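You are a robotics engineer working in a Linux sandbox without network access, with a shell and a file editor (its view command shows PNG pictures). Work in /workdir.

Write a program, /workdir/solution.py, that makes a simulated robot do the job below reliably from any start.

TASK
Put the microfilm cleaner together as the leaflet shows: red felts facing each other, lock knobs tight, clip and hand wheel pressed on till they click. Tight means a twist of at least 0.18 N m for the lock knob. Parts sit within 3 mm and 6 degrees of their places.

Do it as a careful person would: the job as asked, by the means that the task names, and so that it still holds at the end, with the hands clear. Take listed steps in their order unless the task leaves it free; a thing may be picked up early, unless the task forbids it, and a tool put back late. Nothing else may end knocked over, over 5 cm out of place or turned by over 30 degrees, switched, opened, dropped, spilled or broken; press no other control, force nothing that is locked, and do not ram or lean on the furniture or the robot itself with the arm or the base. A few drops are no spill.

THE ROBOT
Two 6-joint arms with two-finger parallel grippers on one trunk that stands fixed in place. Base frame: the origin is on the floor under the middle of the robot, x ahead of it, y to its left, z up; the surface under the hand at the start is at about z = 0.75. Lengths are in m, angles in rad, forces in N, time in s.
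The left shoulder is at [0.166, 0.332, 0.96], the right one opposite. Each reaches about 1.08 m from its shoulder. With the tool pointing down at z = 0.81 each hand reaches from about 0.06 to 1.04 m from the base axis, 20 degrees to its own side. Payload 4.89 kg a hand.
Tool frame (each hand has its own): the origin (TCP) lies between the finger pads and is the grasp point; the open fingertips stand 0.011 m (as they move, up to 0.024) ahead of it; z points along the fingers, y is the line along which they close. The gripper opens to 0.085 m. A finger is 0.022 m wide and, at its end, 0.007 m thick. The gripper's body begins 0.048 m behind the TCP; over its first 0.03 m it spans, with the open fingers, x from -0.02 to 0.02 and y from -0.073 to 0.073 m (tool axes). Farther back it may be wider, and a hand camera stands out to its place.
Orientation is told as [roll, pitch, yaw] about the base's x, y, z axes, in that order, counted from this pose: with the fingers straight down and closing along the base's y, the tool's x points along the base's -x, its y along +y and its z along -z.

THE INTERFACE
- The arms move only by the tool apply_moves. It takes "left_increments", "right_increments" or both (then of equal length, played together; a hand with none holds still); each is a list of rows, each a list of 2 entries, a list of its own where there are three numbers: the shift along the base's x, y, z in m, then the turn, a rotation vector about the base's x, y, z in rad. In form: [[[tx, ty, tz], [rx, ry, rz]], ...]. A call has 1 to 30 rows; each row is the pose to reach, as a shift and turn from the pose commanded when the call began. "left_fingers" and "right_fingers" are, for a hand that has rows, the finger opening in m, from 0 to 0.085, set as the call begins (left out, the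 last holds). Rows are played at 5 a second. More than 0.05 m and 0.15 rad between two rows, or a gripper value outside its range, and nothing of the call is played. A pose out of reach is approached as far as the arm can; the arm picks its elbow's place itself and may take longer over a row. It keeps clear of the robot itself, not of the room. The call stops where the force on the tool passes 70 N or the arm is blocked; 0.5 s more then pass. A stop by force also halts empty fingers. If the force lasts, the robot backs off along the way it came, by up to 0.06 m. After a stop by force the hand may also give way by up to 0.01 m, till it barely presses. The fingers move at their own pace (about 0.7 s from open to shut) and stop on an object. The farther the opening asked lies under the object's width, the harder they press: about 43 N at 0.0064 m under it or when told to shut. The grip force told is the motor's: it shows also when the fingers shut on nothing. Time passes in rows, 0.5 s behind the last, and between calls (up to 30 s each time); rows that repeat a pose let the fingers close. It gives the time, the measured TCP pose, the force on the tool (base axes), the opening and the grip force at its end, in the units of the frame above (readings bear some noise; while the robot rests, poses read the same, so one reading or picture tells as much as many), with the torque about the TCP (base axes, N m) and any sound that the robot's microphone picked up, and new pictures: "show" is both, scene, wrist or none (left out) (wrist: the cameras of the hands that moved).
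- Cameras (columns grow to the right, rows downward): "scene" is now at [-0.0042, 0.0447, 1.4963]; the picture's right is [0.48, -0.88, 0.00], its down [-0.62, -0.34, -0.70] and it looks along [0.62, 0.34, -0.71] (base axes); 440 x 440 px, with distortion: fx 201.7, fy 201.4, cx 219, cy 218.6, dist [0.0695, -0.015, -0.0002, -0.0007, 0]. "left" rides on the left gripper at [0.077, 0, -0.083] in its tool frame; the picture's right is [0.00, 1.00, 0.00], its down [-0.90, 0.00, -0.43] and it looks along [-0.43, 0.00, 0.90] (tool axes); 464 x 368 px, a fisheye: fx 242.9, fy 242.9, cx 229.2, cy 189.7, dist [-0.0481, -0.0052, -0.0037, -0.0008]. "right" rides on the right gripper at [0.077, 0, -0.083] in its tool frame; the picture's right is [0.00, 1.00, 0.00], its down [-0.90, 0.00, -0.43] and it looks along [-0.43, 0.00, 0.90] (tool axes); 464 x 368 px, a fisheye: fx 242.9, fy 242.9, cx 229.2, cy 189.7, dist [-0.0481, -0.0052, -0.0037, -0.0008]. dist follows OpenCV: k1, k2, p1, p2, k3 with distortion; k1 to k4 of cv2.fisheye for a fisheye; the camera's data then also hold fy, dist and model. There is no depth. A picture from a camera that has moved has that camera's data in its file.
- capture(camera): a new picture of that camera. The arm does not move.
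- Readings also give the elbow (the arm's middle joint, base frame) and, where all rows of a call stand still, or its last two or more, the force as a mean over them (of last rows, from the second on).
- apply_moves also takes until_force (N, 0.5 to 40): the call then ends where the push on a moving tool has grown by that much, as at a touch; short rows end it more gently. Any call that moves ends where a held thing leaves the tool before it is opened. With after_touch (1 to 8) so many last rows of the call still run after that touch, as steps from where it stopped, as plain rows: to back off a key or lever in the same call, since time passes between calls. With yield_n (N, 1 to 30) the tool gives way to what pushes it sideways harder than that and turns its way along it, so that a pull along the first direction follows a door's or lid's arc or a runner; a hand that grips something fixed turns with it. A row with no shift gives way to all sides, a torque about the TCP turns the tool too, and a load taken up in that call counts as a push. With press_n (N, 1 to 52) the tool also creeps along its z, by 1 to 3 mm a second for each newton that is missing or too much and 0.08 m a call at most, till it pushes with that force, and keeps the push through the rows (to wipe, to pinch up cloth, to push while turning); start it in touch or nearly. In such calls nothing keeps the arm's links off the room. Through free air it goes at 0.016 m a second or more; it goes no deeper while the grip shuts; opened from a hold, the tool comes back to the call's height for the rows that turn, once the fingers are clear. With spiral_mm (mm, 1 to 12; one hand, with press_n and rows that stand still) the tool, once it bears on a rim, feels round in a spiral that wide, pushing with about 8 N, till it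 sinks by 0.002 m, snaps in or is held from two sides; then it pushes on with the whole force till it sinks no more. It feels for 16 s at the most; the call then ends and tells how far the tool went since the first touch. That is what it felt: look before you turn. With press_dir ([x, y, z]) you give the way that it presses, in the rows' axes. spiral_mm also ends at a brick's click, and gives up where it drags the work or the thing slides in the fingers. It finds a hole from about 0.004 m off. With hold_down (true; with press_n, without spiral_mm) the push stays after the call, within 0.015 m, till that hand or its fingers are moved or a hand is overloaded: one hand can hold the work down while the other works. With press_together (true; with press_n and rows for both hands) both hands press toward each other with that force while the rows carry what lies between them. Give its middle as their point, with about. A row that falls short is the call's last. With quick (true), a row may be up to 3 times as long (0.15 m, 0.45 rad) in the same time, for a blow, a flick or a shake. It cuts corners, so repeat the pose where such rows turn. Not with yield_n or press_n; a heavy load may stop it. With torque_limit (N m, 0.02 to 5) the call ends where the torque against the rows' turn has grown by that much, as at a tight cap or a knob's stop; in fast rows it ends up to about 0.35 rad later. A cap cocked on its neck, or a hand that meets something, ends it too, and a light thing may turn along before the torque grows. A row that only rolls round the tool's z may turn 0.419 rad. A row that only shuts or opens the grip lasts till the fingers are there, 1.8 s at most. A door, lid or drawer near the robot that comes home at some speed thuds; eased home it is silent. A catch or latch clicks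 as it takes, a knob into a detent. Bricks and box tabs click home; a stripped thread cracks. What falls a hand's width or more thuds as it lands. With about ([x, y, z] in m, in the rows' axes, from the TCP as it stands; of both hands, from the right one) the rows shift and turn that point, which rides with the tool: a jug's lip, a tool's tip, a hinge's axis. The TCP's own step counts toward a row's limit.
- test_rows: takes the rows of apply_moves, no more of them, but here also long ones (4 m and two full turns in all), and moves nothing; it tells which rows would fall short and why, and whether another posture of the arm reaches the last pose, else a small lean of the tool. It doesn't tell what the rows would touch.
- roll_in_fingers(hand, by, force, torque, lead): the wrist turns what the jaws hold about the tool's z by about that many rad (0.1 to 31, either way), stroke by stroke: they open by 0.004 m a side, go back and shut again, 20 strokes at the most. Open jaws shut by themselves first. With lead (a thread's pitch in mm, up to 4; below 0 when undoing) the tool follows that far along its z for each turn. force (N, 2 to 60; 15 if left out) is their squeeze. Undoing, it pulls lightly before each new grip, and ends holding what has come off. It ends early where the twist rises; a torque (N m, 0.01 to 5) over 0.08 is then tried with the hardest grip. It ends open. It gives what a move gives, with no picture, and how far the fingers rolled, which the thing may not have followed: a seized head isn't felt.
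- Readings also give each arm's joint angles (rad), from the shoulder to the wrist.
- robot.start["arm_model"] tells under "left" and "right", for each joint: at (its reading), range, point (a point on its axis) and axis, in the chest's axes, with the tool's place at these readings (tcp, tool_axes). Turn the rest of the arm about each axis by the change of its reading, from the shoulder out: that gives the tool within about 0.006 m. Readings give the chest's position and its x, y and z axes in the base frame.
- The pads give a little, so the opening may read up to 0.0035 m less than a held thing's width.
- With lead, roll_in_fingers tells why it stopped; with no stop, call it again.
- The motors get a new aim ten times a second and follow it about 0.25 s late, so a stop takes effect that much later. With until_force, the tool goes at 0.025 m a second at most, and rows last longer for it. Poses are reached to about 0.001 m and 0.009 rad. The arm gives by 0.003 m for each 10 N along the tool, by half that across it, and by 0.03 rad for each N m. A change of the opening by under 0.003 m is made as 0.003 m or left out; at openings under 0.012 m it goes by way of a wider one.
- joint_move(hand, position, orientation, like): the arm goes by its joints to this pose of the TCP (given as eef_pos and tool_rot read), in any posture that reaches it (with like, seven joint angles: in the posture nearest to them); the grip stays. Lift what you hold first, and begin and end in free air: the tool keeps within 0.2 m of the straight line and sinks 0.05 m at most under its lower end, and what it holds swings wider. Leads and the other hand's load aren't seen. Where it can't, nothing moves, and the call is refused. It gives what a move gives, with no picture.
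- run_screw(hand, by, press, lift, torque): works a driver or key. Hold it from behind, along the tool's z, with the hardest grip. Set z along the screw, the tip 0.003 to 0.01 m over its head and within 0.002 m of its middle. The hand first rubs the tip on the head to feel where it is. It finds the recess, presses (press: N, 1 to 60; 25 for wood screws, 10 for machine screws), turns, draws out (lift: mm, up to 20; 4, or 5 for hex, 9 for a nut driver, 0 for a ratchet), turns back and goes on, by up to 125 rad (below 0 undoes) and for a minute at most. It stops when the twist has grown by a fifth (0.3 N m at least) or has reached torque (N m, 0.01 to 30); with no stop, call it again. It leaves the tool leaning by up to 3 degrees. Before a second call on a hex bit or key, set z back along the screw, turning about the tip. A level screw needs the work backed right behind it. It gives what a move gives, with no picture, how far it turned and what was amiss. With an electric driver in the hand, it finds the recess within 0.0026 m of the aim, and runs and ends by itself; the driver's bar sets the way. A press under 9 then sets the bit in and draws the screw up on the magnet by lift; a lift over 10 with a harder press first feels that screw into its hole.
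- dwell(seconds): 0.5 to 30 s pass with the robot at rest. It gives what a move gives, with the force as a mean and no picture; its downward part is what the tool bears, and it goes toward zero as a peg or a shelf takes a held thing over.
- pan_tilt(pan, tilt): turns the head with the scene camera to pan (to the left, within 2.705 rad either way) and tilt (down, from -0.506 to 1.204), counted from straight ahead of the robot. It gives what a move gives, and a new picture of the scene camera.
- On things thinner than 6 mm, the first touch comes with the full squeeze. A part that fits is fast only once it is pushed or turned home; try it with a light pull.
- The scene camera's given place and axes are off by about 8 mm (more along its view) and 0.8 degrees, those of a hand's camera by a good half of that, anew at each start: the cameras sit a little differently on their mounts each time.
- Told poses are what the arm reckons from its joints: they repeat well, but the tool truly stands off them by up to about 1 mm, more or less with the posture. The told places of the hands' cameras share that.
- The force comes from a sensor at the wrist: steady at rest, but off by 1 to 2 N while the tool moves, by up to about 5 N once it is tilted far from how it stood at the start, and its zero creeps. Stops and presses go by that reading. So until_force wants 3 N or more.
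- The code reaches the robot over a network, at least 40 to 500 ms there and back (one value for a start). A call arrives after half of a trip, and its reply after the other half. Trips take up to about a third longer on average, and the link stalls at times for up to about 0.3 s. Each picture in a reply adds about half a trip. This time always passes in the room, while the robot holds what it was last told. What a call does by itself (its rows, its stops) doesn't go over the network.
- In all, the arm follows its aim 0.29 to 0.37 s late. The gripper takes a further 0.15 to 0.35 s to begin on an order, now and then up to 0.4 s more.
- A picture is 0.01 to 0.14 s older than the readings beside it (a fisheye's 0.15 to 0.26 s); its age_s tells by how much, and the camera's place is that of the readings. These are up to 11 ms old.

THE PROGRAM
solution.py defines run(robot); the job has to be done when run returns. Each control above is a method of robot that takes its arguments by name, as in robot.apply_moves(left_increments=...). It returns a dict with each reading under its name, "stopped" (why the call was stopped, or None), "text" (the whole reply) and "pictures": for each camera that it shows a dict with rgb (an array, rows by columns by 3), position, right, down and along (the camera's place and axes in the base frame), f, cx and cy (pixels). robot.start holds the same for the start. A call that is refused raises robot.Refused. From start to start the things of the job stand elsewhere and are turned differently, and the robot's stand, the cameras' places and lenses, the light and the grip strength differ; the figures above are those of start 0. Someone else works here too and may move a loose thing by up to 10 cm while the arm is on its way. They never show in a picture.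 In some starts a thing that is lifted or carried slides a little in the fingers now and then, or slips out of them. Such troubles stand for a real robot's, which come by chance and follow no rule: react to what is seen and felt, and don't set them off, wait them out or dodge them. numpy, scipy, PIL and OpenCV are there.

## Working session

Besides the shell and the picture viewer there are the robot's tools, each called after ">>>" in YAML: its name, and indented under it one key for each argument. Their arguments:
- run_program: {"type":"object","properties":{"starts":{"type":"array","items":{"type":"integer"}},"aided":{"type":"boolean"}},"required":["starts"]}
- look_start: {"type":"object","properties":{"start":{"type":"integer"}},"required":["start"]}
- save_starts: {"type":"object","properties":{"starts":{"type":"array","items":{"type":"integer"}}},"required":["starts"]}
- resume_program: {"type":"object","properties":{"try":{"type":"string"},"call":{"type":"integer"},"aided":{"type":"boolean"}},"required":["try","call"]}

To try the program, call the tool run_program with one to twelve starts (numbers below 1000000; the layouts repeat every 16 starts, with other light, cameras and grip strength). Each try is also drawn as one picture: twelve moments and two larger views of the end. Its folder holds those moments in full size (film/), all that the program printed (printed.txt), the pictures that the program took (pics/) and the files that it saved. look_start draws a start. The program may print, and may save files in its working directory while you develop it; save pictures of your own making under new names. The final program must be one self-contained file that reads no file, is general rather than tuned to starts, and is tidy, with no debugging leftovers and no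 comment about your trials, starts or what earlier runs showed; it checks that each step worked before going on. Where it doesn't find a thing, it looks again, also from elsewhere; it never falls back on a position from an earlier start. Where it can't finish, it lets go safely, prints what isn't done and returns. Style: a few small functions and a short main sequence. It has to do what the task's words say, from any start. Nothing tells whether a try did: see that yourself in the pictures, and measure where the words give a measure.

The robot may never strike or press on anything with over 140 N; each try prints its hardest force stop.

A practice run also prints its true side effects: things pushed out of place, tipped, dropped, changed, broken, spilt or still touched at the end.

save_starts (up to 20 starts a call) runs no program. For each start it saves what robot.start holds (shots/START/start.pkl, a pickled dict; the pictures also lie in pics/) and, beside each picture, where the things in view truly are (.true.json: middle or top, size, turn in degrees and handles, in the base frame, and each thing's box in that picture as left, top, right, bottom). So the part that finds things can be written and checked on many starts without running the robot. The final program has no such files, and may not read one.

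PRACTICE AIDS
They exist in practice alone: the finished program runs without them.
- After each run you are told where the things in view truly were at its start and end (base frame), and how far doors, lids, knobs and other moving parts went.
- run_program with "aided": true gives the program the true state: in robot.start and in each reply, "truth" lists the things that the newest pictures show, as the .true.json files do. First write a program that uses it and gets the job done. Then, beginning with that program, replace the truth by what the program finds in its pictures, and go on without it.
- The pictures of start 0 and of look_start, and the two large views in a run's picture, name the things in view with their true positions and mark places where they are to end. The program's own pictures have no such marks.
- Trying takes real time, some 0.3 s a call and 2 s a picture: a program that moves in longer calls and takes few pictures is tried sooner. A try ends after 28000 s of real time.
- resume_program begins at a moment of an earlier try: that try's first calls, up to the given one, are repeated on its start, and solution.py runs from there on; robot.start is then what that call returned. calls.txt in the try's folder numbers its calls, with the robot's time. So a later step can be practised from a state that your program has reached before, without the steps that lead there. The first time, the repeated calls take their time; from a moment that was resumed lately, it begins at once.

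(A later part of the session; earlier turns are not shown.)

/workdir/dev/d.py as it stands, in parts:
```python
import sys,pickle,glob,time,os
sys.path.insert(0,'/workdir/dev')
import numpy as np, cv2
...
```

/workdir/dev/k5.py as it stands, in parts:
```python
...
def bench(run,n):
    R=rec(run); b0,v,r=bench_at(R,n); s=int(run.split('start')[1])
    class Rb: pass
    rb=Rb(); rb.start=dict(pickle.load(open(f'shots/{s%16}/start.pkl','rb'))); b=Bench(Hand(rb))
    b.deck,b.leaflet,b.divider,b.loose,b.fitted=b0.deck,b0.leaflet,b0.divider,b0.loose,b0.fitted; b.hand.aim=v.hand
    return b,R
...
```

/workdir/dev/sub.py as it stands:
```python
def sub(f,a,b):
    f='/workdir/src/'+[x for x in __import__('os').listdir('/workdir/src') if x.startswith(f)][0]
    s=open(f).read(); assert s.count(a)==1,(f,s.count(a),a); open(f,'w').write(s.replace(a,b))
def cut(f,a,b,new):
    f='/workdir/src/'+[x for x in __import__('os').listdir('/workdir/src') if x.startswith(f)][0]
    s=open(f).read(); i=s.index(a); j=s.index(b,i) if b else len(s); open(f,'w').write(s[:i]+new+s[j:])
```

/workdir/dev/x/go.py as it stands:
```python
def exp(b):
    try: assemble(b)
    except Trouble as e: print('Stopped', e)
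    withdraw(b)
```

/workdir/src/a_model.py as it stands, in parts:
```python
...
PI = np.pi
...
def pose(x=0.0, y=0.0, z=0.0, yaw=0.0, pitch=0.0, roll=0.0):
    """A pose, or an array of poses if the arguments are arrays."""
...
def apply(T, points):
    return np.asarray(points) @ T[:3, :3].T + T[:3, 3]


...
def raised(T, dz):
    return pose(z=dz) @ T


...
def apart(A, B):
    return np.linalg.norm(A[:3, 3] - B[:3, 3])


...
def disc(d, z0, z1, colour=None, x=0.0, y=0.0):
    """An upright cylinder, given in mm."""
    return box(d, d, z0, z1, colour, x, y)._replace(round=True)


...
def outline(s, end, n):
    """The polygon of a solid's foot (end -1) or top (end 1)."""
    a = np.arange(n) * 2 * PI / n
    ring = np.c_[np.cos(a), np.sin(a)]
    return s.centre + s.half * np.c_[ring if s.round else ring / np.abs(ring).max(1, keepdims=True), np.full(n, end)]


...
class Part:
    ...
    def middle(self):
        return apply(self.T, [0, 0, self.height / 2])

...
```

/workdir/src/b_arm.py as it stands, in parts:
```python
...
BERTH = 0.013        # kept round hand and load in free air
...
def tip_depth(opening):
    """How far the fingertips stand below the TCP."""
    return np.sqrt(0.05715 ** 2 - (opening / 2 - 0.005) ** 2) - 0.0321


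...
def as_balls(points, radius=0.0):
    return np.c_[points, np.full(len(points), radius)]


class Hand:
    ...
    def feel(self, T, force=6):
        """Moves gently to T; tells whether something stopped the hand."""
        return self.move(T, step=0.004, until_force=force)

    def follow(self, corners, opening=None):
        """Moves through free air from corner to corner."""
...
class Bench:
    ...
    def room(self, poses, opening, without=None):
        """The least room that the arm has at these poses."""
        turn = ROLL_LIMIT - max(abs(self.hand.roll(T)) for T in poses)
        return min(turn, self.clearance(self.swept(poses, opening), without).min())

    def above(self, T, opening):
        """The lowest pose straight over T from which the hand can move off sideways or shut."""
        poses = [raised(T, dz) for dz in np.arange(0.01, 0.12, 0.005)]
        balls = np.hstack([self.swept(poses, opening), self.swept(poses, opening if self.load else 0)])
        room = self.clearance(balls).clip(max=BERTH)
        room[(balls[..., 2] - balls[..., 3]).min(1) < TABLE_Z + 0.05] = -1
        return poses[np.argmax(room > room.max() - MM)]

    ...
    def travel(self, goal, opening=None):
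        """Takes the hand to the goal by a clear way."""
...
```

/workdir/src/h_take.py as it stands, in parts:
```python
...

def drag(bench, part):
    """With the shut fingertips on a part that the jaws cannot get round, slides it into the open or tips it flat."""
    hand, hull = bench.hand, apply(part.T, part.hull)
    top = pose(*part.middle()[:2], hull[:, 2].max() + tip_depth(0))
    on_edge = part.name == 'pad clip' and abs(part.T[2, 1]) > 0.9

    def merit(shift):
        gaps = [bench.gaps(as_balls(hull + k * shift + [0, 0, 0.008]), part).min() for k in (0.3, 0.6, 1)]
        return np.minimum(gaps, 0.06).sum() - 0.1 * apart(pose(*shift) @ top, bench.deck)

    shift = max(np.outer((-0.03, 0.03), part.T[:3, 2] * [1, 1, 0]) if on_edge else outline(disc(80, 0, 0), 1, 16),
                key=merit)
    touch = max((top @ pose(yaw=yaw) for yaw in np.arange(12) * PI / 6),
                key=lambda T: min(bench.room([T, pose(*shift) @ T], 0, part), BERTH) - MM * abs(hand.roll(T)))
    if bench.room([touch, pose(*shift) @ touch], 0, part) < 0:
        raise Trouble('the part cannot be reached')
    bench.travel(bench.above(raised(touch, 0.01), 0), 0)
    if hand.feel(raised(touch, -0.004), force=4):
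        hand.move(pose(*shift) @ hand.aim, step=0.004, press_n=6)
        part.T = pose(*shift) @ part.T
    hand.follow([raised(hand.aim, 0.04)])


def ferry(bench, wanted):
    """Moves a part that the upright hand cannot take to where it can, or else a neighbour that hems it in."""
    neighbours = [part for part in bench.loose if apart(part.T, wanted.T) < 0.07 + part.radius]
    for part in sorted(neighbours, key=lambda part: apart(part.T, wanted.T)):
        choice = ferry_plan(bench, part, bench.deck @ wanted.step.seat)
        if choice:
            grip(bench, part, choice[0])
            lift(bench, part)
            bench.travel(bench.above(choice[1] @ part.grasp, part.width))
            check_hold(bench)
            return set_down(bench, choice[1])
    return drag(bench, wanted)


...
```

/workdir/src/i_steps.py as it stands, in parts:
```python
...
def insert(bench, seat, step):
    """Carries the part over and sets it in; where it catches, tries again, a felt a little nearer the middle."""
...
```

```bash
cd /workdir/dev; cat > /tmp/e2.py <<'EOF'
import sys; sys.path.insert(0,'/workdir/dev')
from sub import *
cut('h_', "def drag(", "    touch = max((top", '''def tip_over(bench, clip):
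    """Pushes a clip that stands on its edge flat with the shut fingertips."""
    hand, top = bench.hand, pose(*clip.middle() + [0, 0, 0.014 + tip_depth(0)], np.arctan2(*clip.T[1::-1, 2]))
    ways = [[top @ pose(side * x, 0, z, yaw) for x, z in ((0.023, -0.007), (-0.005, -0.002))]
            for side, yaw in product((1, -1), (0, PI))]
    start, end = max(ways, key=lambda way: min(bench.room(way, 0, clip), BERTH))
    if bench.room([start, end], 0, clip) < 0:
        return drag(bench, clip)
    bench.travel(bench.above(start, 0), 0)
    if not hand.feel(start):
        hand.feel(end)
    return hand.follow([raised(hand.aim, 0.04)])


def drag(bench, part):
    """Slides a part that the jaws cannot get round towards the open, with the shut fingertips on its top."""
    hand, hull = bench.hand, apply(part.T, part.hull)
    top = pose(*part.middle()[:2], hull[:, 2].max() + tip_depth(0))

    def merit(shift):
        gaps = [bench.gaps(as_balls(hull + k * shift + [0, 0, 0.008]), part).min() for k in (0.3, 0.6, 1)]
        return np.minimum(gaps, 0.06).sum() - 0.1 * apart(pose(*shift) @ top, bench.deck)

    shift = max(outline(disc(80, 0, 0), 1, 16), key=merit)
''')
sub('h_', '''    """Moves a part that the upright hand cannot take to where it can, or else a neighbour that hems it in."""
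''', '''    """Moves a part that the upright hand cannot take to where it can, or else a neighbour that hems it in."""
    if wanted.name == 'pad clip' and abs(wanted.T[2, 1]) > 0.9:
        return tip_over(bench, wanted)
''')
EOF
python3 /tmp/e2.py; cd /workdir; python3 dev/mk.py 028_start173 557 dev/x/go.py
```

```text
(no output)
```

>>> resume_program:
  try: "028_start173"
  call: 557
  aided: true

```text
start 173: the program ran to its end; ended at 1604 s after 166 calls; force stops 0; side effects: none; picture: runs/031_start173/film.png
truly, at the start (base frame, m): film platter middle [0.724, 0.624, 0.769], turned -102.0 degrees; film platter middle [0.724, 0.09, 0.769], turned -78.0 degrees; film roll middle [0.489, 0.044, 0.767], turned -26.0 degrees; empty core middle [0.838, 0.629, 0.767], turned -73.0 degrees; guide roller middle [0.621, 0.736, 0.77], turned 39.0 degrees; dust roller middle [0.742, 0.727, 0.769], turned -42.0 degrees; felt pad block middle [0.856, 0.045, 0.77], turned -73.0 degrees; felt pad block middle [0.51, 0.133, 0.77], turned -163.0 degrees; lock knob middle [0.782, 0.808, 0.759], turned 8.0 degrees; lock knob middle [0.564, -0.028, 0.759], turned -23.0 degrees; pad clip middle [0.529, 0.655, 0.756], turned 157.0 degrees; hand wheel middle [0.821, -0.084, 0.77], turned 70.0 degrees; cleaner deck middle [0.66, 0.35, 0.79], turned -90.0 degrees; leaflet middle [0.879, 0.35, 0.883], turned -90.0 degrees
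truly, at the end (base frame, m): film platter middle [0.693, 0.435, 0.802], turned -90.0 degrees; film platter middle [0.693, 0.265, 0.802], turned -90.0 degrees; film roll middle [0.693, 0.435, 0.803], turned -14.0 degrees; empty core middle [0.693, 0.265, 0.803], turned 163.0 degrees; guide roller middle [0.606, 0.28, 0.803], turned -48.0 degrees; dust roller middle [0.605, 0.46, 0.802], turned -37.0 degrees; felt pad block middle [0.595, 0.355, 0.8], turned -90.0 degrees; felt pad block middle [0.617, 0.355, 0.8], turned 90.0 degrees; lock knob middle [0.693, 0.435, 0.831], turned -103.0 degrees; lock knob middle [0.693, 0.265, 0.831], turned 150.0 degrees; pad clip middle [0.606, 0.355, 0.827], turned -90.0 degrees; hand wheel middle [0.606, 0.224, 0.803], turned -90.0 degrees; cleaner deck middle [0.66, 0.35, 0.79], turned -90.0 degrees; leaflet middle [0.879, 0.35, 0.883], turned -90.0 degrees
truly, parts that move: lamp three post turns from -25 (shut) to 25 (open) degrees: 0 at the start, 0 to 0 on the way, 0 at the end
pad clip: the part does not click
pad clip:  row 21 : the held thing left the tool; the commanded pose i
```

```bash
cd /workdir; cut -c1-200 runs/031_start173/log.txt | head -44; cat src/*.py > solution.py; python3 -m pyflakes solution.py; awk 'length>120' solution.py | wc -l
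```

```text
    in place pad clip 3 None #2
pad clip t 1262.4 call 6 #2 spot [-111.  225.  -25.] -> [-115.  238.  -17.] views 3 | true [ 0.3  0.4 -0.2] tilt 90/90 dyaw 0.5 loose 4
    in place pad clip 3 None #5
pad clip t 1292.2 call 16 #5 spot [-115.  238.  -17.] -> [-115.  217.  -24.] views 3 loose 4
    measure 0.93 
    measure 0.94 
    load [1.0, 1.0, 0.53, 0.28] #8   | true [-0.7 -0.1 -0.7] tilt 180/0 dyaw 0.2
    lower True [-0.7  0.6 -1.5] call 27
   [force] 1331.2 [-8.7, 0.7, 35.7] press_home do_step
   [force] 1332.7 [-10.5, 0.8, 42.9] press_home do_step
   [force] 1334.2 [-12.1, 1.0, 50.0] press_home do_step
   [force] 1335.8 [-13.8, 0.8, 57.2] press_home do_step
!! pad clip: the part does not click call 40 t 1337.3 [-54.   4. 118.]
    in place pad clip 3 (True_, (0.95), 0.94, ' | true [ 0.4 -0.4 -1.4] tilt 180/0 dyaw 0.1') #11
pad clip t 1353.7 call 48 #11 spot [-54.   5.  47.] -> [-54.   6.  48.] views 3 | true [ 0.4 -0.4 -1.4] tilt 180/0 dyaw 0.1 loose 4
    ferry pad clip ((0.79), (0.79), ([-220., -270.,   17.]))
    measure 0.93  | true [-1.4  0.  -0.4] tilt 180/180 dyaw 2.9
    measure 0.9  | true [-1.6 -0.1 -0.5] tilt 180/180 dyaw 78.0
!! pad clip:  row 21 : the held thing left the tool; the commanded pose is now the measured one call 58 t 1383.6 [-191. -244.   84.]
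    in place pad clip 3 None #16
pad clip t 1402.0 call 67 #16 spot [-190. -214.   20.] -> [-254. -183.  -24.] views 3 | true [ 0.4  0.  -1.1] tilt 0/0 dyaw -0.1 loose 4
    measure 0.97  | true [-0.7 -0.5 -0.9] tilt 0/0 dyaw -0.1
    measure 0.96  | true [-0.6 -0.6 -0.9] tilt 0/0 dyaw -0.2
    load [0.98, 0.98, 0.53, 0.26] #19   | true [-0.3 -0.1 -1.3] tilt 0/0 dyaw -0.1
    lower True [ 0.4  0.2 -0.2] call 78
   [heard] 1441.0 snap
    in place pad clip 1 (True_, (1.0), 0.78, ' | true [-0.5 -0.3 -0.8] tilt 0/0 dyaw -0.2') #20
dust roller t 1447.6 call 90 #21 spot [ 83. 377. -10.] -> [ 83. 377. -10.] views 1 | true [-0.4  0.6 -1.2] tilt 0/0 loose 3
    measure 0.96  | true [-0.5  0.2 -1.2] tilt 0/0
    measure 0.96  | true [-0.5  0.2 -1.1] tilt 0/0
    load [0.95, 0.9, 0.85, 0.11] #24   | true [-0.1  0.2 -1.2] tilt 0/0
    lower True [-0.1  0.2  0.1] call 101
    in place dust roller 1 (True, (1.0), 0.88, ' | true [-0.4 -0.2 -1.1] tilt 0/0') #25
guide roller t 1478.1 call 107 #26 spot [-39. 387.  -9.] -> [-39. 386.  -9.] views 1 | true [-0.3 -0.4 -1.2] tilt 0/0 loose 2
    measure 0.72  | true [-0.3 -0.6 -1.4] tilt 0/0
    measure 0.71  | true [-0.3 -0.7 -1.7] tilt 0/0
    load [0.75, 0.73, 0.2, 0.25] #29   | true [ 0.   1.  -0.9] tilt 0/0
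    lower True [ 0.4 -0.4  0.7] call 118
    in place guide roller 1 (True, (1.0), 0.7, ' | true [ 0.2 -0.  -1.2] tilt 0/0') #30
hand wheel t 1511.9 call 124 #31 spot [ 161. -434.  -10.] -> [ 162. -434.  -10.] views 1 | true [-0.2 -0.1 -0.7] tilt 0/0 dyaw -0.6 loose 1
    ferry hand wheel ((0.15), (0.15), ([  50., -360.,  -31.]))
    measure 0.77  | true [-0.1 -0.4 -1. ] tilt 0/0 dyaw -0.2
    measure 0.77  | true [ 0.1 -0.6 -1.3] tilt 0/0 dyaw -0.1
    in place hand wheel 3 None #36
0
python3.13: No module named pyflakes
```

>>> run_program:
  starts: [220,221,222,223,224,225,226,227,228,229,230,231]

```text
start 220: the program ran to its end; ended at 794 s after 389 calls; force stops 0; side effects: none; picture: runs/032_start220/film.png
truly, at the start (base frame, m): film platter middle [0.688, 0.688, 0.769], turned -3.0 degrees; film platter middle [0.495, 0.129, 0.769], turned 108.0 degrees; film roll middle [0.757, 0.016, 0.767], turned 131.0 degrees; empty core middle [0.533, 0.743, 0.767], turned 12.0 degrees; guide roller middle [0.888, 0.706, 0.77], turned -28.0 degrees; dust roller middle [0.449, 0.577, 0.769], turned -150.0 degrees; felt pad block middle [0.637, -0.017, 0.77], turned -66.0 degrees; felt pad block middle [0.632, 0.095, 0.77], turned 12.0 degrees; lock knob middle [0.57, 0.857, 0.759], turned -20.0 degrees; lock knob middle [0.704, -0.077, 0.759], turned -158.0 degrees; pad clip middle [0.765, 0.887, 0.756], turned 130.0 degrees; hand wheel middle [0.789, 0.107, 0.77], turned 94.0 degrees; cleaner deck middle [0.61, 0.4, 0.79], turned -90.0 degrees
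truly, at the end (base frame, m): film platter middle [0.642, 0.485, 0.802], turned 0.0 degrees; film platter middle [0.642, 0.315, 0.802], turned 91.0 degrees; film roll middle [0.642, 0.485, 0.803], turned -177.0 degrees; empty core middle [0.642, 0.315, 0.803], turned -22.0 degrees; guide roller middle [0.556, 0.33, 0.803], turned 55.0 degrees; dust roller middle [0.555, 0.51, 0.802], turned -152.0 degrees; felt pad block middle [0.545, 0.405, 0.8], turned -90.0 degrees; felt pad block middle [0.566, 0.405, 0.8], turned 90.0 degrees; lock knob middle [0.643, 0.485, 0.831], turned 54.0 degrees; lock knob middle [0.643, 0.315, 0.831], turned 5.0 degrees; pad clip middle [0.556, 0.405, 0.827], turned 90.0 degrees; hand wheel middle [0.556, 0.274, 0.803], turned -88.0 degrees; cleaner deck middle [0.61, 0.4, 0.79], turned -90.0 degrees; leaflet middle [0.829, 0.4, 0.883], turned -90.0 degrees
truly, parts that move: lamp three post turns from -25 (shut) to 25 (open) degrees: 0 at the start, 0 to 0 on the way, 0 at the end; lamp three shade turns from -50 (shut) to 50 (open) degrees: 0 at the start, 0 to 0 on the way, 0 at the end
far felt: the part does not seem to sit in its place
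The cleaner is put together.

start 221: the program ran to its end; ended at 811 s after 410 calls; force stops 0; side effects: none; picture: runs/032_start221/film.png
truly, at the start (base frame, m): film platter middle [0.724, 0.624, 0.769], turned -102.0 degrees; film platter middle [0.724, 0.09, 0.769], turned -78.0 degrees; film roll middle [0.489, 0.044, 0.767], turned -26.0 degrees; empty core middle [0.838, 0.629, 0.767], turned -73.0 degrees; guide roller middle [0.621, 0.736, 0.77], turned 39.0 degrees; dust roller middle [0.742, 0.727, 0.769], turned -42.0 degrees; felt pad block middle [0.856, 0.045, 0.77], turned -73.0 degrees; felt pad block middle [0.51, 0.133, 0.77], turned -163.0 degrees; lock knob middle [0.782, 0.808, 0.759], turned 8.0 degrees; lock knob middle [0.564, -0.028, 0.759], turned -23.0 degrees; pad clip middle [0.529, 0.655, 0.756], turned 157.0 degrees; hand wheel middle [0.821, -0.084, 0.77], turned 70.0 degrees; cleaner deck middle [0.66, 0.35, 0.79], turned -90.0 degrees
truly, at the end (base frame, m): film platter middle [0.692, 0.435, 0.802], turned -90.0 degrees; film platter middle [0.693, 0.265, 0.802], turned -90.0 degrees; film roll middle [0.693, 0.434, 0.803], turned -9.0 degrees; empty core middle [0.693, 0.265, 0.803], turned -133.0 degrees; guide roller middle [0.605, 0.28, 0.803], turned -50.0 degrees; dust roller middle [0.606, 0.46, 0.802], turned -44.0 degrees; felt pad block middle [0.596, 0.354, 0.8], turned -90.0 degrees; felt pad block middle [0.616, 0.354, 0.8], turned 90.0 degrees; lock knob middle [0.693, 0.435, 0.831], turned 95.0 degrees; lock knob middle [0.693, 0.265, 0.831], turned -175.0 degrees; pad clip middle [0.606, 0.355, 0.827], turned -90.0 degrees; hand wheel middle [0.606, 0.224, 0.803],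 turned -90.0 degrees; cleaner deck middle [0.66, 0.35, 0.79], turned -90.0 degrees; leaflet middle [0.879, 0.35, 0.883], turned -90.0 degrees
truly, parts that move: lamp three post turns from -25 (shut) to 25 (open) degrees: 0 at the start, 0 to 0 on the way, 0 at the end; lamp three shade turns from -50 (shut) to 50 (open) degrees: 0 at the start, 0 to 0 on the way, 0 at the end
far felt: the arm was stopped in row 7 (left hand): the held thing left the tool; the commanded pose is now the measured one
The cleaner is put together.

start 222: the program ran to its end; ended at 750 s after 366 calls; force stops 0; side effects: none; picture: runs/032_start222/film.png
truly, at the start (base frame, m): film platter middle [0.854, 0.747, 0.769], turned -163.0 degrees; film platter middle [0.783, 0.056, 0.769], turned -78.0 degrees; film roll middle [0.78, -0.148, 0.767], turned 39.0 degrees; empty core middle [0.525, 0.76, 0.767], turned -21.0 degrees; guide roller middle [0.501, 0.669, 0.77], turned -121.0 degrees; dust roller middle [0.764, 0.637, 0.769], turned 136.0 degrees; felt pad block middle [0.621, 0.144, 0.77], turned -116.0 degrees; felt pad block middle [0.825, -0.037, 0.77], turned -77.0 degrees; lock knob middle [0.616, 0.611, 0.759], turned -74.0 degrees; lock knob middle [0.567, 0.069, 0.759], turned 125.0 degrees; pad clip middle [0.624, 0.841, 0.756], turned -94.0 degrees; hand wheel middle [0.685, -0.105, 0.77], turned -117.0 degrees; cleaner deck middle [0.66, 0.35, 0.79], turned -90.0 degrees
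truly, at the end (base frame, m): film platter middle [0.692, 0.435, 0.802], turned 180.0 degrees; film platter middle [0.692, 0.265, 0.802], turned -90.0 degrees; film roll middle [0.692, 0.435, 0.803], turned 94.0 degrees; empty core middle [0.692, 0.265, 0.803], turned -61.0 degrees; guide roller middle [0.606, 0.28, 0.803], turned 151.0 degrees; dust roller middle [0.606, 0.46, 0.802], turned 133.0 degrees; felt pad block middle [0.616, 0.355, 0.8], turned 90.0 degrees; felt pad block middle [0.595, 0.355, 0.8], turned -90.0 degrees; lock knob middle [0.693, 0.435, 0.831], turned -8.0 degrees; lock knob middle [0.693, 0.265, 0.831], turned -95.0 degrees; pad clip middle [0.606, 0.355, 0.827], turned -90.0 degrees; hand wheel middle [0.606, 0.224, 0.803], turned -91.0 degrees; cleaner deck middle [0.66, 0.35, 0.79], turned -90.0 degrees; leaflet middle [0.879, 0.35, 0.883], turned -90.0 degrees
truly, parts that move: lamp three post turns from -25 (shut) to 25 (open) degrees: 0 at the start, 0 to 0 on the way, 0 at the end; lamp three shade turns from -50 (shut) to 50 (open) degrees: 0 at the start, 0 to 0 on the way, 0 at the end
The cleaner is put together.

start 223: the program ran to its end; ended at 630 s after 356 calls; force stops 0; side effects: none; picture: runs/032_start223/film.png
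truly, at the start (base frame, m): film platter middle [0.717, 0.697, 0.769], turned -108.0 degrees; film platter middle [0.824, 0.028, 0.769], turned -25.0 degrees; film roll middle [0.635, -0.093, 0.767], turned -139.0 degrees; empty core middle [0.552, 0.749, 0.767], turned -111.0 degrees; guide roller middle [0.697, 0.802, 0.77], turned -115.0 degrees; dust roller middle [0.451, 0.687, 0.769], turned 179.0 degrees; felt pad block middle [0.659, 0.078, 0.77], turned 54.0 degrees; felt pad block middle [0.589, 0.04, 0.77], turned 130.0 degrees; lock knob middle [0.434, 0.511, 0.759], turned -125.0 degrees; lock knob middle [0.474, 0.159, 0.759], turned -133.0 degrees; pad clip middle [0.799, 0.902, 0.756], turned -172.0 degrees; hand wheel middle [0.395, 0.253, 0.77], turned 19.0 degrees
truly, at the end (base frame, m): film platter middle [0.642, 0.485, 0.802], turned -90.0 degrees; film platter middle [0.643, 0.316, 0.802], turned 0.0 degrees; film roll middle [0.642, 0.486, 0.803], turned -83.0 degrees; empty core middle [0.642, 0.316, 0.803], turned -174.0 degrees; guide roller middle [0.556, 0.33, 0.803], turned -81.0 degrees; dust roller middle [0.555, 0.51, 0.802], turned 147.0 degrees; felt pad block middle [0.566, 0.406, 0.8], turned 91.0 degrees; felt pad block middle [0.546, 0.406, 0.8], turned -89.0 degrees; lock knob middle [0.643, 0.485, 0.831], turned -27.0 degrees; lock knob middle [0.643, 0.315, 0.831], turned 5.0 degrees; pad clip middle [0.556, 0.405, 0.827], turned -90.0 degrees; hand wheel middle [0.556, 0.274, 0.803], turned -90.0 degrees; cleaner deck middle [0.61, 0.4, 0.79], turned -90.0 degrees; leaflet middle [0.818, 0.394, 0.883], turned -89.0 degrees
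truly, parts that move: lamp three post turns from -25 (shut) to 25 (open) degrees: 0 at the start, 0 to 0 on the way, 0 at the end
feed platter: the part slipped out of the fingers
take-up platter: the part is no longer where it was seen
The cleaner is put together.

start 224: the program ran to its end; ended at 871 s after 414 calls; force stops 0; side effects: none; picture: runs/032_start224/film.png
truly, at the start (base frame, m): film platter middle [0.908, 0.858, 0.769], turned 105.0 degrees; film platter middle [0.75, 0.143, 0.769], turned -54.0 degrees; film roll middle [0.491, 0.044, 0.767], turned 169.0 degrees; empty core middle [0.66, 0.8, 0.767], turned -84.0 degrees; guide roller middle [0.633, 0.858, 0.77], turned -70.0 degrees; dust roller middle [0.574, 0.742, 0.769], turned -138.0 degrees; felt pad block middle [0.661, 0.04, 0.77], turned 31.0 degrees; felt pad block middle [0.573, 0.225, 0.77], turned 165.0 degrees; lock knob middle [0.919, 0.723, 0.759], turned -88.0 degrees; lock knob middle [0.432, 0.191, 0.759], turned -23.0 degrees; pad clip middle [0.749, 0.744, 0.756], turned -78.0 degrees; hand wheel middle [0.926, 0.13, 0.77], turned -61.0 degrees; cleaner deck middle [0.66, 0.45, 0.79], turned -90.0 degrees
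truly, at the end (base frame, m): film platter middle [0.693, 0.535, 0.802], turned 90.0 degrees; film platter middle [0.693, 0.365, 0.802], turned 0.0 degrees; film roll middle [0.693, 0.535, 0.803], turned -147.0 degrees; empty core middle [0.693, 0.365, 0.803], turned -146.0 degrees; guide roller middle [0.606, 0.38, 0.803], turned -50.0 degrees; dust roller middle [0.606, 0.56, 0.802], turned -156.0 degrees; felt pad block middle [0.595, 0.455, 0.8], turned -90.0 degrees; felt pad block middle [0.616, 0.455, 0.8], turned 90.0 degrees; lock knob middle [0.693, 0.535, 0.831], turned 80.0 degrees; lock knob middle [0.693, 0.365, 0.831], turned 84.0 degrees; pad clip middle [0.606, 0.455, 0.827], turned -90.0 degrees; hand wheel middle [0.606, 0.324, 0.803], turned -91.0 degrees; cleaner deck middle [0.66, 0.45, 0.79], turned -90.0 degrees; leaflet middle [0.879, 0.45, 0.883], turned -90.0 degrees
truly, parts that move: lamp three post turns from -25 (shut) to 25 (open) degrees: 0 at the start, 0 to 0 on the way, 0 at the end; lamp three shade turns from -50 (shut) to 50 (open) degrees: 0 at the start, 0 to 0 on the way, 0 at the end
The cleaner is put together.

start 225: the program ran to its end; ended at 643 s after 355 calls; force stops 0; side effects: none; picture: runs/032_start225/film.png
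truly, at the start (base frame, m): film platter middle [0.413, 0.614, 0.769], turned 2.0 degrees; film platter middle [0.612, -0.071, 0.769], turned -86.0 degrees; film roll middle [0.766, -0.063, 0.767], turned -51.0 degrees; empty core middle [0.644, 0.568, 0.767], turned 101.0 degrees; guide roller middle [0.854, 0.641, 0.77], turned -143.0 degrees; dust roller middle [0.763, 0.755, 0.769], turned 7.0 degrees; felt pad block middle [0.435, 0.097, 0.77], turned -23.0 degrees; felt pad block middle [0.718, 0.027, 0.77], turned -7.0 degrees; lock knob middle [0.631, 0.693, 0.759], turned -117.0 degrees; lock knob middle [0.578, -0.182, 0.759], turned -143.0 degrees; pad clip middle [0.751, 0.605, 0.756], turned 41.0 degrees; hand wheel middle [0.637, 0.084, 0.77], turned -160.0 degrees; cleaner deck middle [0.61, 0.3, 0.79], turned -90.0 degrees; leaflet middle [0.816, 0.293, 0.883], turned -89.0 degrees
truly, at the end (base frame, m): film platter middle [0.642, 0.385, 0.802], turned 0.0 degrees; film platter middle [0.642, 0.215, 0.802], turned -89.0 degrees; film roll middle [0.642, 0.385, 0.803], turned -25.0 degrees; empty core middle [0.642, 0.215, 0.803], turned 81.0 degrees; guide roller middle [0.556, 0.23, 0.803], turned 122.0 degrees; dust roller middle [0.556, 0.41, 0.802], turned -35.0 degrees; felt pad block middle [0.566, 0.305, 0.8], turned 90.0 degrees; felt pad block middle [0.546, 0.305, 0.8], turned -90.0 degrees; lock knob middle [0.643, 0.385, 0.831], turned -54.0 degrees; lock knob middle [0.643, 0.215, 0.831], turned -15.0 degrees; pad clip middle [0.556, 0.305, 0.827], turned 90.0 degrees; hand wheel middle [0.555, 0.174, 0.803], turned -91.0 degrees; cleaner deck middle [0.61, 0.3, 0.79], turned -90.0 degrees; leaflet middle [0.816, 0.293,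 0.883], turned -89.0 degrees
truly, parts that move: lamp three post turns from -25 (shut) to 25 (open) degrees: 0 at the start, 0 to 0 on the way, 0 at the end; lamp three shade turns from -50 (shut) to 50 (open) degrees: 0 at the start, 0 to 0 on the way, 0 at the end
The cleaner is put together.

start 226: the program ran to its end; ended at 821 s after 428 calls; force stops 0; side effects: none; picture: runs/032_start226/film.png
truly, at the start (base frame, m): film platter middle [0.635, 0.695, 0.769], turned -97.0 degrees; film platter middle [0.788, -0.007, 0.769], turned 1.0 degrees; film roll middle [0.666, -0.015, 0.767], turned 18.0 degrees; empty core middle [0.478, 0.822, 0.767], turned -37.0 degrees; guide roller middle [0.661, 0.828, 0.77], turned -112.0 degrees; dust roller middle [0.893, 0.731, 0.769], turned 58.0 degrees; felt pad block middle [0.509, -0.004, 0.77], turned -22.0 degrees; felt pad block middle [0.656, 0.168, 0.77], turned 173.0 degrees; lock knob middle [0.465, 0.603, 0.759], turned 72.0 degrees; lock knob middle [0.588, 0.179, 0.759], turned 143.0 degrees; pad clip middle [0.52, 0.715, 0.756], turned -46.0 degrees; hand wheel middle [0.659, 0.076, 0.77], turned -157.0 degrees; cleaner deck middle [0.61, 0.4, 0.79], turned -90.0 degrees
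truly, at the end (base frame, m): film platter middle [0.643, 0.485, 0.802], turned -90.0 degrees; film platter middle [0.643, 0.315, 0.802], turned 0.0 degrees; film roll middle [0.644, 0.485, 0.803], turned 66.0 degrees; empty core middle [0.643, 0.316, 0.803], turned -100.0 degrees; guide roller middle [0.555, 0.33, 0.803], turned -95.0 degrees; dust roller middle [0.556, 0.51, 0.802], turned 71.0 degrees; felt pad block middle [0.545, 0.406, 0.8], turned -90.0 degrees; felt pad block middle [0.566, 0.405, 0.8], turned 91.0 degrees; lock knob middle [0.643, 0.485, 0.831], turned 169.0 degrees; lock knob middle [0.643, 0.315, 0.831], turned -98.0 degrees; pad clip middle [0.556, 0.405, 0.827], turned -90.0 degrees; hand wheel middle [0.556, 0.274, 0.803], turned -91.0 degrees; cleaner deck middle [0.61, 0.4, 0.79], turned -90.0 degrees; leaflet middle [0.829, 0.4, 0.883], turned -90.0 degrees
truly, parts that move: lamp three post turns from -25 (shut) to 25 (open) degrees: 0 at the start, 0 to 0 on the way, 0 at the end; lamp three shade turns from -50 (shut) to 50 (open) degrees: 0 at the start, 0 to 0 on the way, 0 at the end
pad clip: the part slipped out of the fingers
The cleaner is put together.

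start 227: the program ran to its end; ended at 702 s after 392 calls; force stops 0; side effects: none; picture: runs/032_start227/film.png
truly, at the start (base frame, m): film platter middle [0.677, 0.724, 0.769], turned -120.0 degrees; film platter middle [0.683, 0.098, 0.769], turned -63.0 degrees; film roll middle [0.447, 0.3, 0.767], turned 128.0 degrees; empty core middle [0.433, 0.54, 0.767], turned -177.0 degrees; guide roller middle [0.47, 0.786, 0.77], turned -153.0 degrees; dust roller middle [0.663, 0.86, 0.769], turned -171.0 degrees; felt pad block middle [0.886, 0.131, 0.77], turned 104.0 degrees; felt pad block middle [0.685, -0.048, 0.77], turned -4.0 degrees; lock knob middle [0.875, 0.665, 0.759], turned -164.0 degrees; lock knob middle [0.825, -0.011, 0.759], turned -142.0 degrees; pad clip middle [0.76, 0.906, 0.756], turned -139.0 degrees; hand wheel middle [0.571, 0.021, 0.77], turned -10.0 degrees; cleaner deck middle [0.61, 0.4, 0.79], turned -90.0 degrees
truly, at the end (base frame, m): film platter middle [0.643, 0.485, 0.802], turned -180.0 degrees; film platter middle [0.643, 0.315, 0.802], turned -89.0 degrees; film roll middle [0.643, 0.485, 0.803], turned 147.0 degrees; empty core middle [0.643, 0.315, 0.803], turned 159.0 degrees; guide roller middle [0.556, 0.33, 0.803], turned -140.0 degrees; dust roller middle [0.556, 0.51, 0.802], turned -174.0 degrees; felt pad block middle [0.566, 0.405, 0.8], turned 90.0 degrees; felt pad block middle [0.545, 0.405, 0.8], turned -90.0 degrees; lock knob middle [0.643, 0.485, 0.831], turned 12.0 degrees; lock knob middle [0.643, 0.315, 0.831], turned -13.0 degrees; pad clip middle [0.556, 0.405, 0.827], turned -90.0 degrees; hand wheel middle [0.556, 0.274, 0.803], turned -91.0 degrees; cleaner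 deck middle [0.61, 0.4, 0.79], turned -90.0 degrees; leaflet middle [0.829, 0.4, 0.883], turned -90.0 degrees
truly, parts that move: lamp three post turns from -25 (shut) to 25 (open) degrees: 0 at the start, 0 to 0 on the way, 0 at the end; lamp three shade turns from -50 (shut) to 50 (open) degrees: 0 at the start, 0 to 0 on the way, 0 at the end
far felt: the part has shifted in the fingers
The cleaner is put together.

start 228: the program ran to its end; ended at 852 s after 413 calls; force stops 0; side effects: none; picture: runs/032_start228/film.png
truly, at the start (base frame, m): film platter middle [0.592, 0.628, 0.769], turned -176.0 degrees; film platter middle [0.442, 0.117, 0.769], turned -91.0 degrees; film roll middle [0.699, 0.119, 0.767], turned -149.0 degrees; empty core middle [0.697, 0.777, 0.767], turned -62.0 degrees; guide roller middle [0.867, 0.615, 0.77], turned -87.0 degrees; dust roller middle [0.714, 0.625, 0.769], turned -110.0 degrees; felt pad block middle [0.648, -0.038, 0.77], turned 105.0 degrees; felt pad block middle [0.603, -0.102, 0.77], turned 162.0 degrees; lock knob middle [0.848, 0.696, 0.759], turned 75.0 degrees; lock knob middle [0.807, -0.157, 0.759], turned -144.0 degrees; pad clip middle [0.515, 0.755, 0.756], turned -105.0 degrees; hand wheel middle [0.842, -0.023, 0.77], turned 159.0 degrees; cleaner deck middle [0.66, 0.35, 0.79], turned -90.0 degrees
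truly, at the end (base frame, m): film platter middle [0.692, 0.434, 0.802], turned 180.0 degrees; film platter middle [0.692, 0.264, 0.802], turned -91.0 degrees; film roll middle [0.693, 0.434, 0.803], turned -136.0 degrees; empty core middle [0.692, 0.264, 0.803], turned -102.0 degrees; guide roller middle [0.606, 0.28, 0.803], turned 161.0 degrees; dust roller middle [0.606, 0.46, 0.802], turned -113.0 degrees; felt pad block middle [0.616, 0.354, 0.8], turned 91.0 degrees; felt pad block middle [0.595, 0.354, 0.8], turned -90.0 degrees; lock knob middle [0.693, 0.434, 0.831], turned -178.0 degrees; lock knob middle [0.692, 0.264, 0.831], turned -35.0 degrees; pad clip middle [0.605, 0.355, 0.827], turned -90.0 degrees; hand wheel middle [0.605, 0.224, 0.803], turned -90.0 degrees; cleaner deck middle [0.659, 0.349, 0.79], turned -90.0 degrees; leaflet middle [0.87, 0.356, 0.883], turned -88.0 degrees
truly, parts that move: lamp three post turns from -25 (shut) to 25 (open) degrees: 0 at the start, 0 to 0 on the way, 0 at the end; lamp three shade turns from -50 (shut) to 50 (open) degrees: 0 at the start, 0 to 0 on the way, 0 at the end
feed lock knob: the arm was stopped in row 5 (left hand): the held thing left the tool; the commanded pose is now the measured one
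guide roller: the arm was stopped in row 5 (left hand): the held thing left the tool; the commanded pose is now the measured one
The cleaner is put together.

start 229: the program ran to its end; ended at 713 s after 399 calls; force stops 0; side effects: none; picture: runs/032_start229/film.png
truly, at the start (base frame, m): film platter middle [0.797, 0.687, 0.769], turned -82.0 degrees; film platter middle [0.706, 0.149, 0.769], turned -62.0 degrees; film roll middle [0.604, -0.009, 0.767], turned -56.0 degrees; empty core middle [0.918, 0.694, 0.767], turned -29.0 degrees; guide roller middle [0.882, 0.78, 0.77], turned 110.0 degrees; dust roller middle [0.615, 0.64, 0.769], turned 58.0 degrees; felt pad block middle [0.756, 0.024, 0.77], turned -17.0 degrees; felt pad block middle [0.869, 0.035, 0.77], turned 85.0 degrees; lock knob middle [0.467, 0.21, 0.759], turned -160.0 degrees; pad clip middle [0.68, 0.789, 0.756], turned -21.0 degrees; hand wheel middle [0.831, -0.033, 0.77], turned 111.0 degrees; cleaner deck middle [0.66, 0.4, 0.79], turned -90.0 degrees
truly, at the end (base frame, m): film platter middle [0.692, 0.485, 0.802], turned -90.0 degrees; film platter middle [0.692, 0.315, 0.802], turned -90.0 degrees; film roll middle [0.692, 0.484, 0.803], turned 2.0 degrees; empty core middle [0.692, 0.315, 0.803], turned -47.0 degrees; guide roller middle [0.606, 0.33, 0.803], turned 152.0 degrees; dust roller middle [0.605, 0.51, 0.802], turned 66.0 degrees; felt pad block middle [0.616, 0.404, 0.8], turned 90.0 degrees; felt pad block middle [0.594, 0.405, 0.8], turned -90.0 degrees; lock knob middle [0.693, 0.315, 0.831], turned -82.0 degrees; lock knob middle [0.693, 0.485, 0.831], turned -39.0 degrees; pad clip middle [0.606, 0.405, 0.827],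 turned 90.0 degrees; hand wheel middle [0.606, 0.274, 0.803], turned -88.0 degrees; cleaner deck middle [0.66, 0.4, 0.79], turned -90.0 degrees; leaflet middle [0.879, 0.4, 0.883], turned -90.0 degrees
truly, parts that move: lamp three post turns from -25 (shut) to 25 (open) degrees: 0 at the start, 0 to 0 on the way, 0 at the end; lamp three shade turns from -50 (shut) to 50 (open) degrees: 0 at the start, 0 to 0 on the way, 0 at the end
feed lock knob: the part is no longer where it was seen
The cleaner is put together.

start 230: the program ran to its end; ended at 769 s after 370 calls; force stops 0; side effects: none; picture: runs/032_start230/film.png
truly, at the start (base frame, m): film platter middle [0.486, 0.727, 0.769], turned 115.0 degrees; film platter middle [0.692, -0.017, 0.769], turned -95.0 degrees; film roll middle [0.473, 0.071, 0.767], turned 150.0 degrees; empty core middle [0.864, 0.593, 0.767], turned -129.0 degrees; guide roller middle [0.691, 0.536, 0.77], turned 158.0 degrees; dust roller middle [0.703, 0.784, 0.769], turned 67.0 degrees; felt pad block middle [0.807, -0.035, 0.77], turned -6.0 degrees; felt pad block middle [0.442, -0.103, 0.77], turned -178.0 degrees; lock knob middle [0.63, 0.549, 0.759], turned 37.0 degrees; lock knob middle [0.78, -0.157, 0.759], turned -106.0 degrees; pad clip middle [0.699, 0.633, 0.756], turned -136.0 degrees; hand wheel middle [0.535, -0.019, 0.77], turned 114.0 degrees; cleaner deck middle [0.61, 0.3, 0.79], turned -90.0 degrees; leaflet middle [0.829, 0.3, 0.883], turned -90.0 degrees
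truly, at the end (base frame, m): film platter middle [0.643, 0.385, 0.802], turned 90.0 degrees; film platter middle [0.642, 0.215, 0.802], turned -90.0 degrees; film roll middle [0.643, 0.385, 0.803], turned -175.0 degrees; empty core middle [0.642, 0.215, 0.803], turned -80.0 degrees; guide roller middle [0.556, 0.23, 0.803], turned 68.0 degrees; dust roller middle [0.555, 0.41, 0.802], turned 38.0 degrees; felt pad block middle [0.566, 0.305, 0.8], turned 90.0 degrees; felt pad block middle [0.545, 0.305, 0.8], turned -90.0 degrees; lock knob middle [0.643, 0.385, 0.831], turned 138.0 degrees; lock knob middle [0.643, 0.215, 0.831], turned 8.0 degrees; pad clip middle [0.556, 0.305, 0.827], turned -90.0 degrees; hand wheel middle [0.556, 0.174, 0.803], turned -91.0 degrees; cleaner deck middle [0.61, 0.3, 0.79], turned -90.0 degrees; leaflet middle [0.829, 0.3, 0.883], turned -90.0 degrees
truly, parts that move: lamp three post turns from -25 (shut) to 25 (open) degrees: 0 at the start, 0 to 0 on the way, 0 at the end; lamp three shade turns from -50 (shut) to 50 (open) degrees: 0 at the start, 0 to 0 on the way, 0 at the end
The cleaner is put together.

start 231: the program ran to its end; ended at 784 s after 393 calls; force stops 0; side effects: none; picture: runs/032_start231/film.png
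truly, at the start (base frame, m): film platter middle [0.855, 0.694, 0.769], turned -21.0 degrees; film platter middle [0.62, 0.011, 0.769], turned 60.0 degrees; film roll middle [0.421, -0.074, 0.767], turned 25.0 degrees; empty core middle [0.865, 0.555, 0.767], turned 2.0 degrees; guide roller middle [0.72, 0.722, 0.77], turned 38.0 degrees; dust roller middle [0.673, 0.63, 0.769], turned -43.0 degrees; felt pad block middle [0.682, -0.194, 0.77], turned 112.0 degrees; felt pad block middle [0.512, -0.06, 0.77], turned -63.0 degrees; lock knob middle [0.458, 0.551, 0.759], turned 134.0 degrees; lock knob middle [0.847, -0.087, 0.759], turned 161.0 degrees; pad clip middle [0.377, 0.497, 0.756], turned 78.0 degrees; hand wheel middle [0.769, -0.043, 0.77], turned -129.0 degrees; cleaner deck middle [0.61, 0.3, 0.79], turned -90.0 degrees; leaflet middle [0.819, 0.282, 0.883], turned -90.0 degrees
truly, at the end (base frame, m): film platter middle [0.643, 0.215, 0.802], turned -90.0 degrees; film platter middle [0.643, 0.385, 0.802], turned 91.0 degrees; film roll middle [0.643, 0.385, 0.803], turned 61.0 degrees; empty core middle [0.643, 0.216, 0.803], turned 28.0 degrees; guide roller middle [0.556, 0.23, 0.803], turned -42.0 degrees; dust roller middle [0.555, 0.41, 0.802], turned -67.0 degrees; felt pad block middle [0.546, 0.305, 0.8], turned -90.0 degrees; felt pad block middle [0.566, 0.305, 0.8], turned 90.0 degrees; lock knob middle [0.643, 0.385, 0.831], turned -151.0 degrees; lock knob middle [0.643, 0.215, 0.831], turned -109.0 degrees; pad clip middle [0.556, 0.305, 0.827], turned 90.0 degrees; hand wheel middle [0.556, 0.174, 0.803], turned -93.0 degrees; cleaner deck middle [0.61, 0.3, 0.79], turned -90.0 degrees; leaflet middle [0.819, 0.282, 0.883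], turned -90.0 degrees
truly, parts that move: lamp three post turns from -25 (shut) to 25 (open) degrees: 0 at the start, 0 to 0 on the way, 0 at the end; lamp three shade turns from -50 (shut) to 50 (open) degrees: 0 at the start, 0 to 0 on the way, 0 at the end
The cleaner is put together.
```

View /workdir/runs/032_start228/film.png

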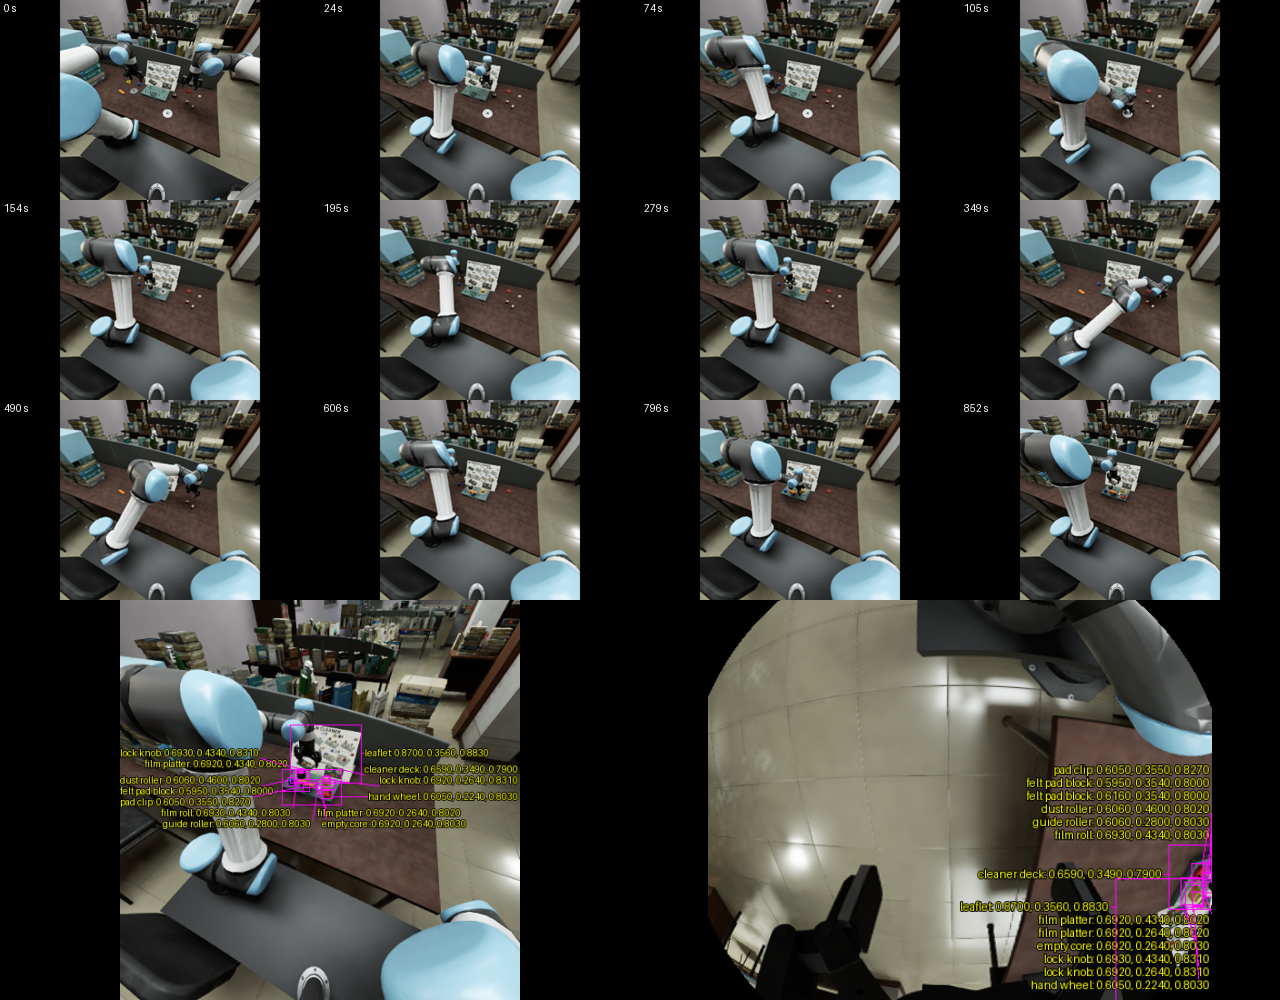

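```bash
cd /workdir; cp solution.py good_032.py; grep -n -A36 -m1 "^far felt" runs/028_start172/log.txt | cut -c1-190; cat dev/v5.py dev/u7.py
```

```text
59:far felt t 495.8 call 264 #62 spot [  22. -305.  -10.] -> [  22. -305.  -10.] views 1 | true [ 0.   0.3 -0.1] tilt 0/0 dyaw 2.5 loose 6
60-    measure 0.93  | true [-0.3  0.1 -0.1] tilt 0/0 dyaw 1.6
61-    measure 0.91  | true [-0.3 -0.1 -0.1] tilt 0/0 dyaw 1.0
62-   DROP far felt [-42.   5.  79.]
63-!! far felt: drop call 274 t 518.4 [-42.   5.  78.]
64-    in place far felt 3 None #67
65-far felt t 535.1 call 283 #67 spot [-44.   5. -10.] -> None loose 5
66-    in place far felt 3 None #70
67-far felt t 552.1 call 289 #70 spot [  25. -417.  -10.] -> [  26. -417.  -10.] views 3 | true [-0.8  0.6  0.2] tilt 0/0 dyaw -0.2 loose 5
68-    measure 0.9  | true [-0.9 -0.3 -0.1] tilt 0/0 dyaw -0.1
69-    measure 0.87  | true [-0.9 -0.3 -0.1] tilt 0/0 dyaw -0.5
70-!! far felt: the arm was stopped in row 21 (left hand): the held thing left the tool; the com call 297 t 572.1 [-38. -14. 110.]
71-    in place far felt 3 None #75
72-far felt t 587.4 call 306 #75 spot [-34. -54. -10.] -> None loose 4
73-    in place far felt 3 None #85
74-far felt t 624.5 call 326 #85 spot [ 14.   4. -10.] -> None loose 4
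75-    in place far felt 3 None #88
76-far felt t 643.7 call 332 #88 spot [-94. -38. -10.] -> None loose 4
77-    in place far felt 3 None #91
78-far felt t 664.7 call 338 #91 spot [-94.   4. -10.] -> None loose 4
79-    in place far felt 3 None #94
80-far felt t 685.9 call 344 #94 spot [-10.  28. -10.] -> None loose 4
81-    in place far felt 3 None #97
82-far felt t 703.8 call 350 #97 spot [-94.  58. -10.] -> None loose 4
83-    in place far felt 3 None #100
84-far felt t 722.9 call 356 #100 spot [ 86. 130. -10.] -> None loose 3
85-!! far felt: the part was not found call 356 t 722.9 [ 65. 157. 102.]
86-    in place far felt 3 None #103
87-far felt t 739.6 call 363 #103 spot [-34. -54. -10.] -> None loose 3
88-    in place far felt 3 None #113
89-far felt t 779.8 call 383 #113 spot [  92. -128.  -10.] -> None loose 4
90-    in place far felt 3 None #116
91-far felt t 799.5 call 389 #116 spot [ 20.   4. -10.] -> None loose 4
92-    in place far felt 3 None #119
93-far felt t 820.9 call 395 #119 spot [-94. -44. -10.] -> None loose 4
94-    in place far felt 3 None #122
95-far felt t 844.1 call 401 #122 spot [-94.  -2. -10.] -> None loose 4
from d import *
ims=[]
for a in sys.argv[1:]:
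    run,idx=a.split(':'); R=rec(run)
    for i in idx.split(','):
        b,v,r=bench_at(R,int(i)); im=u8(v.rgb).copy(); cv2.putText(im,f"{run[-2:]} #{i} {r['tag']} c{r['call']}",(5,15),0,0.5,(255,255,0),1); ims.append(im)
n=int(os.environ.get('N',4))
while len(ims)%n: ims.append(ims[0]*0)
cv2.imwrite('/tmp/a.png',np.vstack([np.hstack(ims[i:i+n]) for i in range(0,len(ims),n)])[...,::-1])
from d import *
name=sys.argv[1]; H=int(sys.argv[2]); S=int(os.environ.get('S',460)); f=S/2/H; ims=[]
for a in sys.argv[3:]:
    run,idx=a.split(':'); R=rec(run)
    for i in map(int,idx.split(',')):
        r=R['rec'][i]; v=view(r,R['extra']['mount']); ts=[t for t in r['truth'] if name in t['name']]
        if ts: t=min(ts,key=lambda t:np.linalg.norm((t['centre']-v.hand[:3,3])[:2])); c=v.project(np.array(t['centre'])); tl=t['tilt']
        else: c=v.project(v.hand[:3,3]-[0,0,0.02]); tl='?'
        M=np.array([[f,0,f*(H-c[0])],[0,f,f*(H-c[1])]])
        im=u8(cv2.warpAffine(v.rgb,M,(S,S),flags=cv2.INTER_CUBIC)); cv2.putText(im,f"{run[-3:]} #{i} tilt {tl}",(5,15),0,0.5,(255,255,0),1); ims.append(im)
n=int(os.environ.get('N',4))
while len(ims)%n: ims.append(ims[0]*0)
cv2.imwrite('/tmp/a.png',np.vstack([np.hstack(ims[i:i+n]) for i in range(0,len(ims),n)])[...,::-1])
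```

```bash
cd /workdir; N=3 S=400 python3 dev/u7.py felt 70 028_start172:65,66,67,73,74,75,83,84,85
```

```text
(no output)
```

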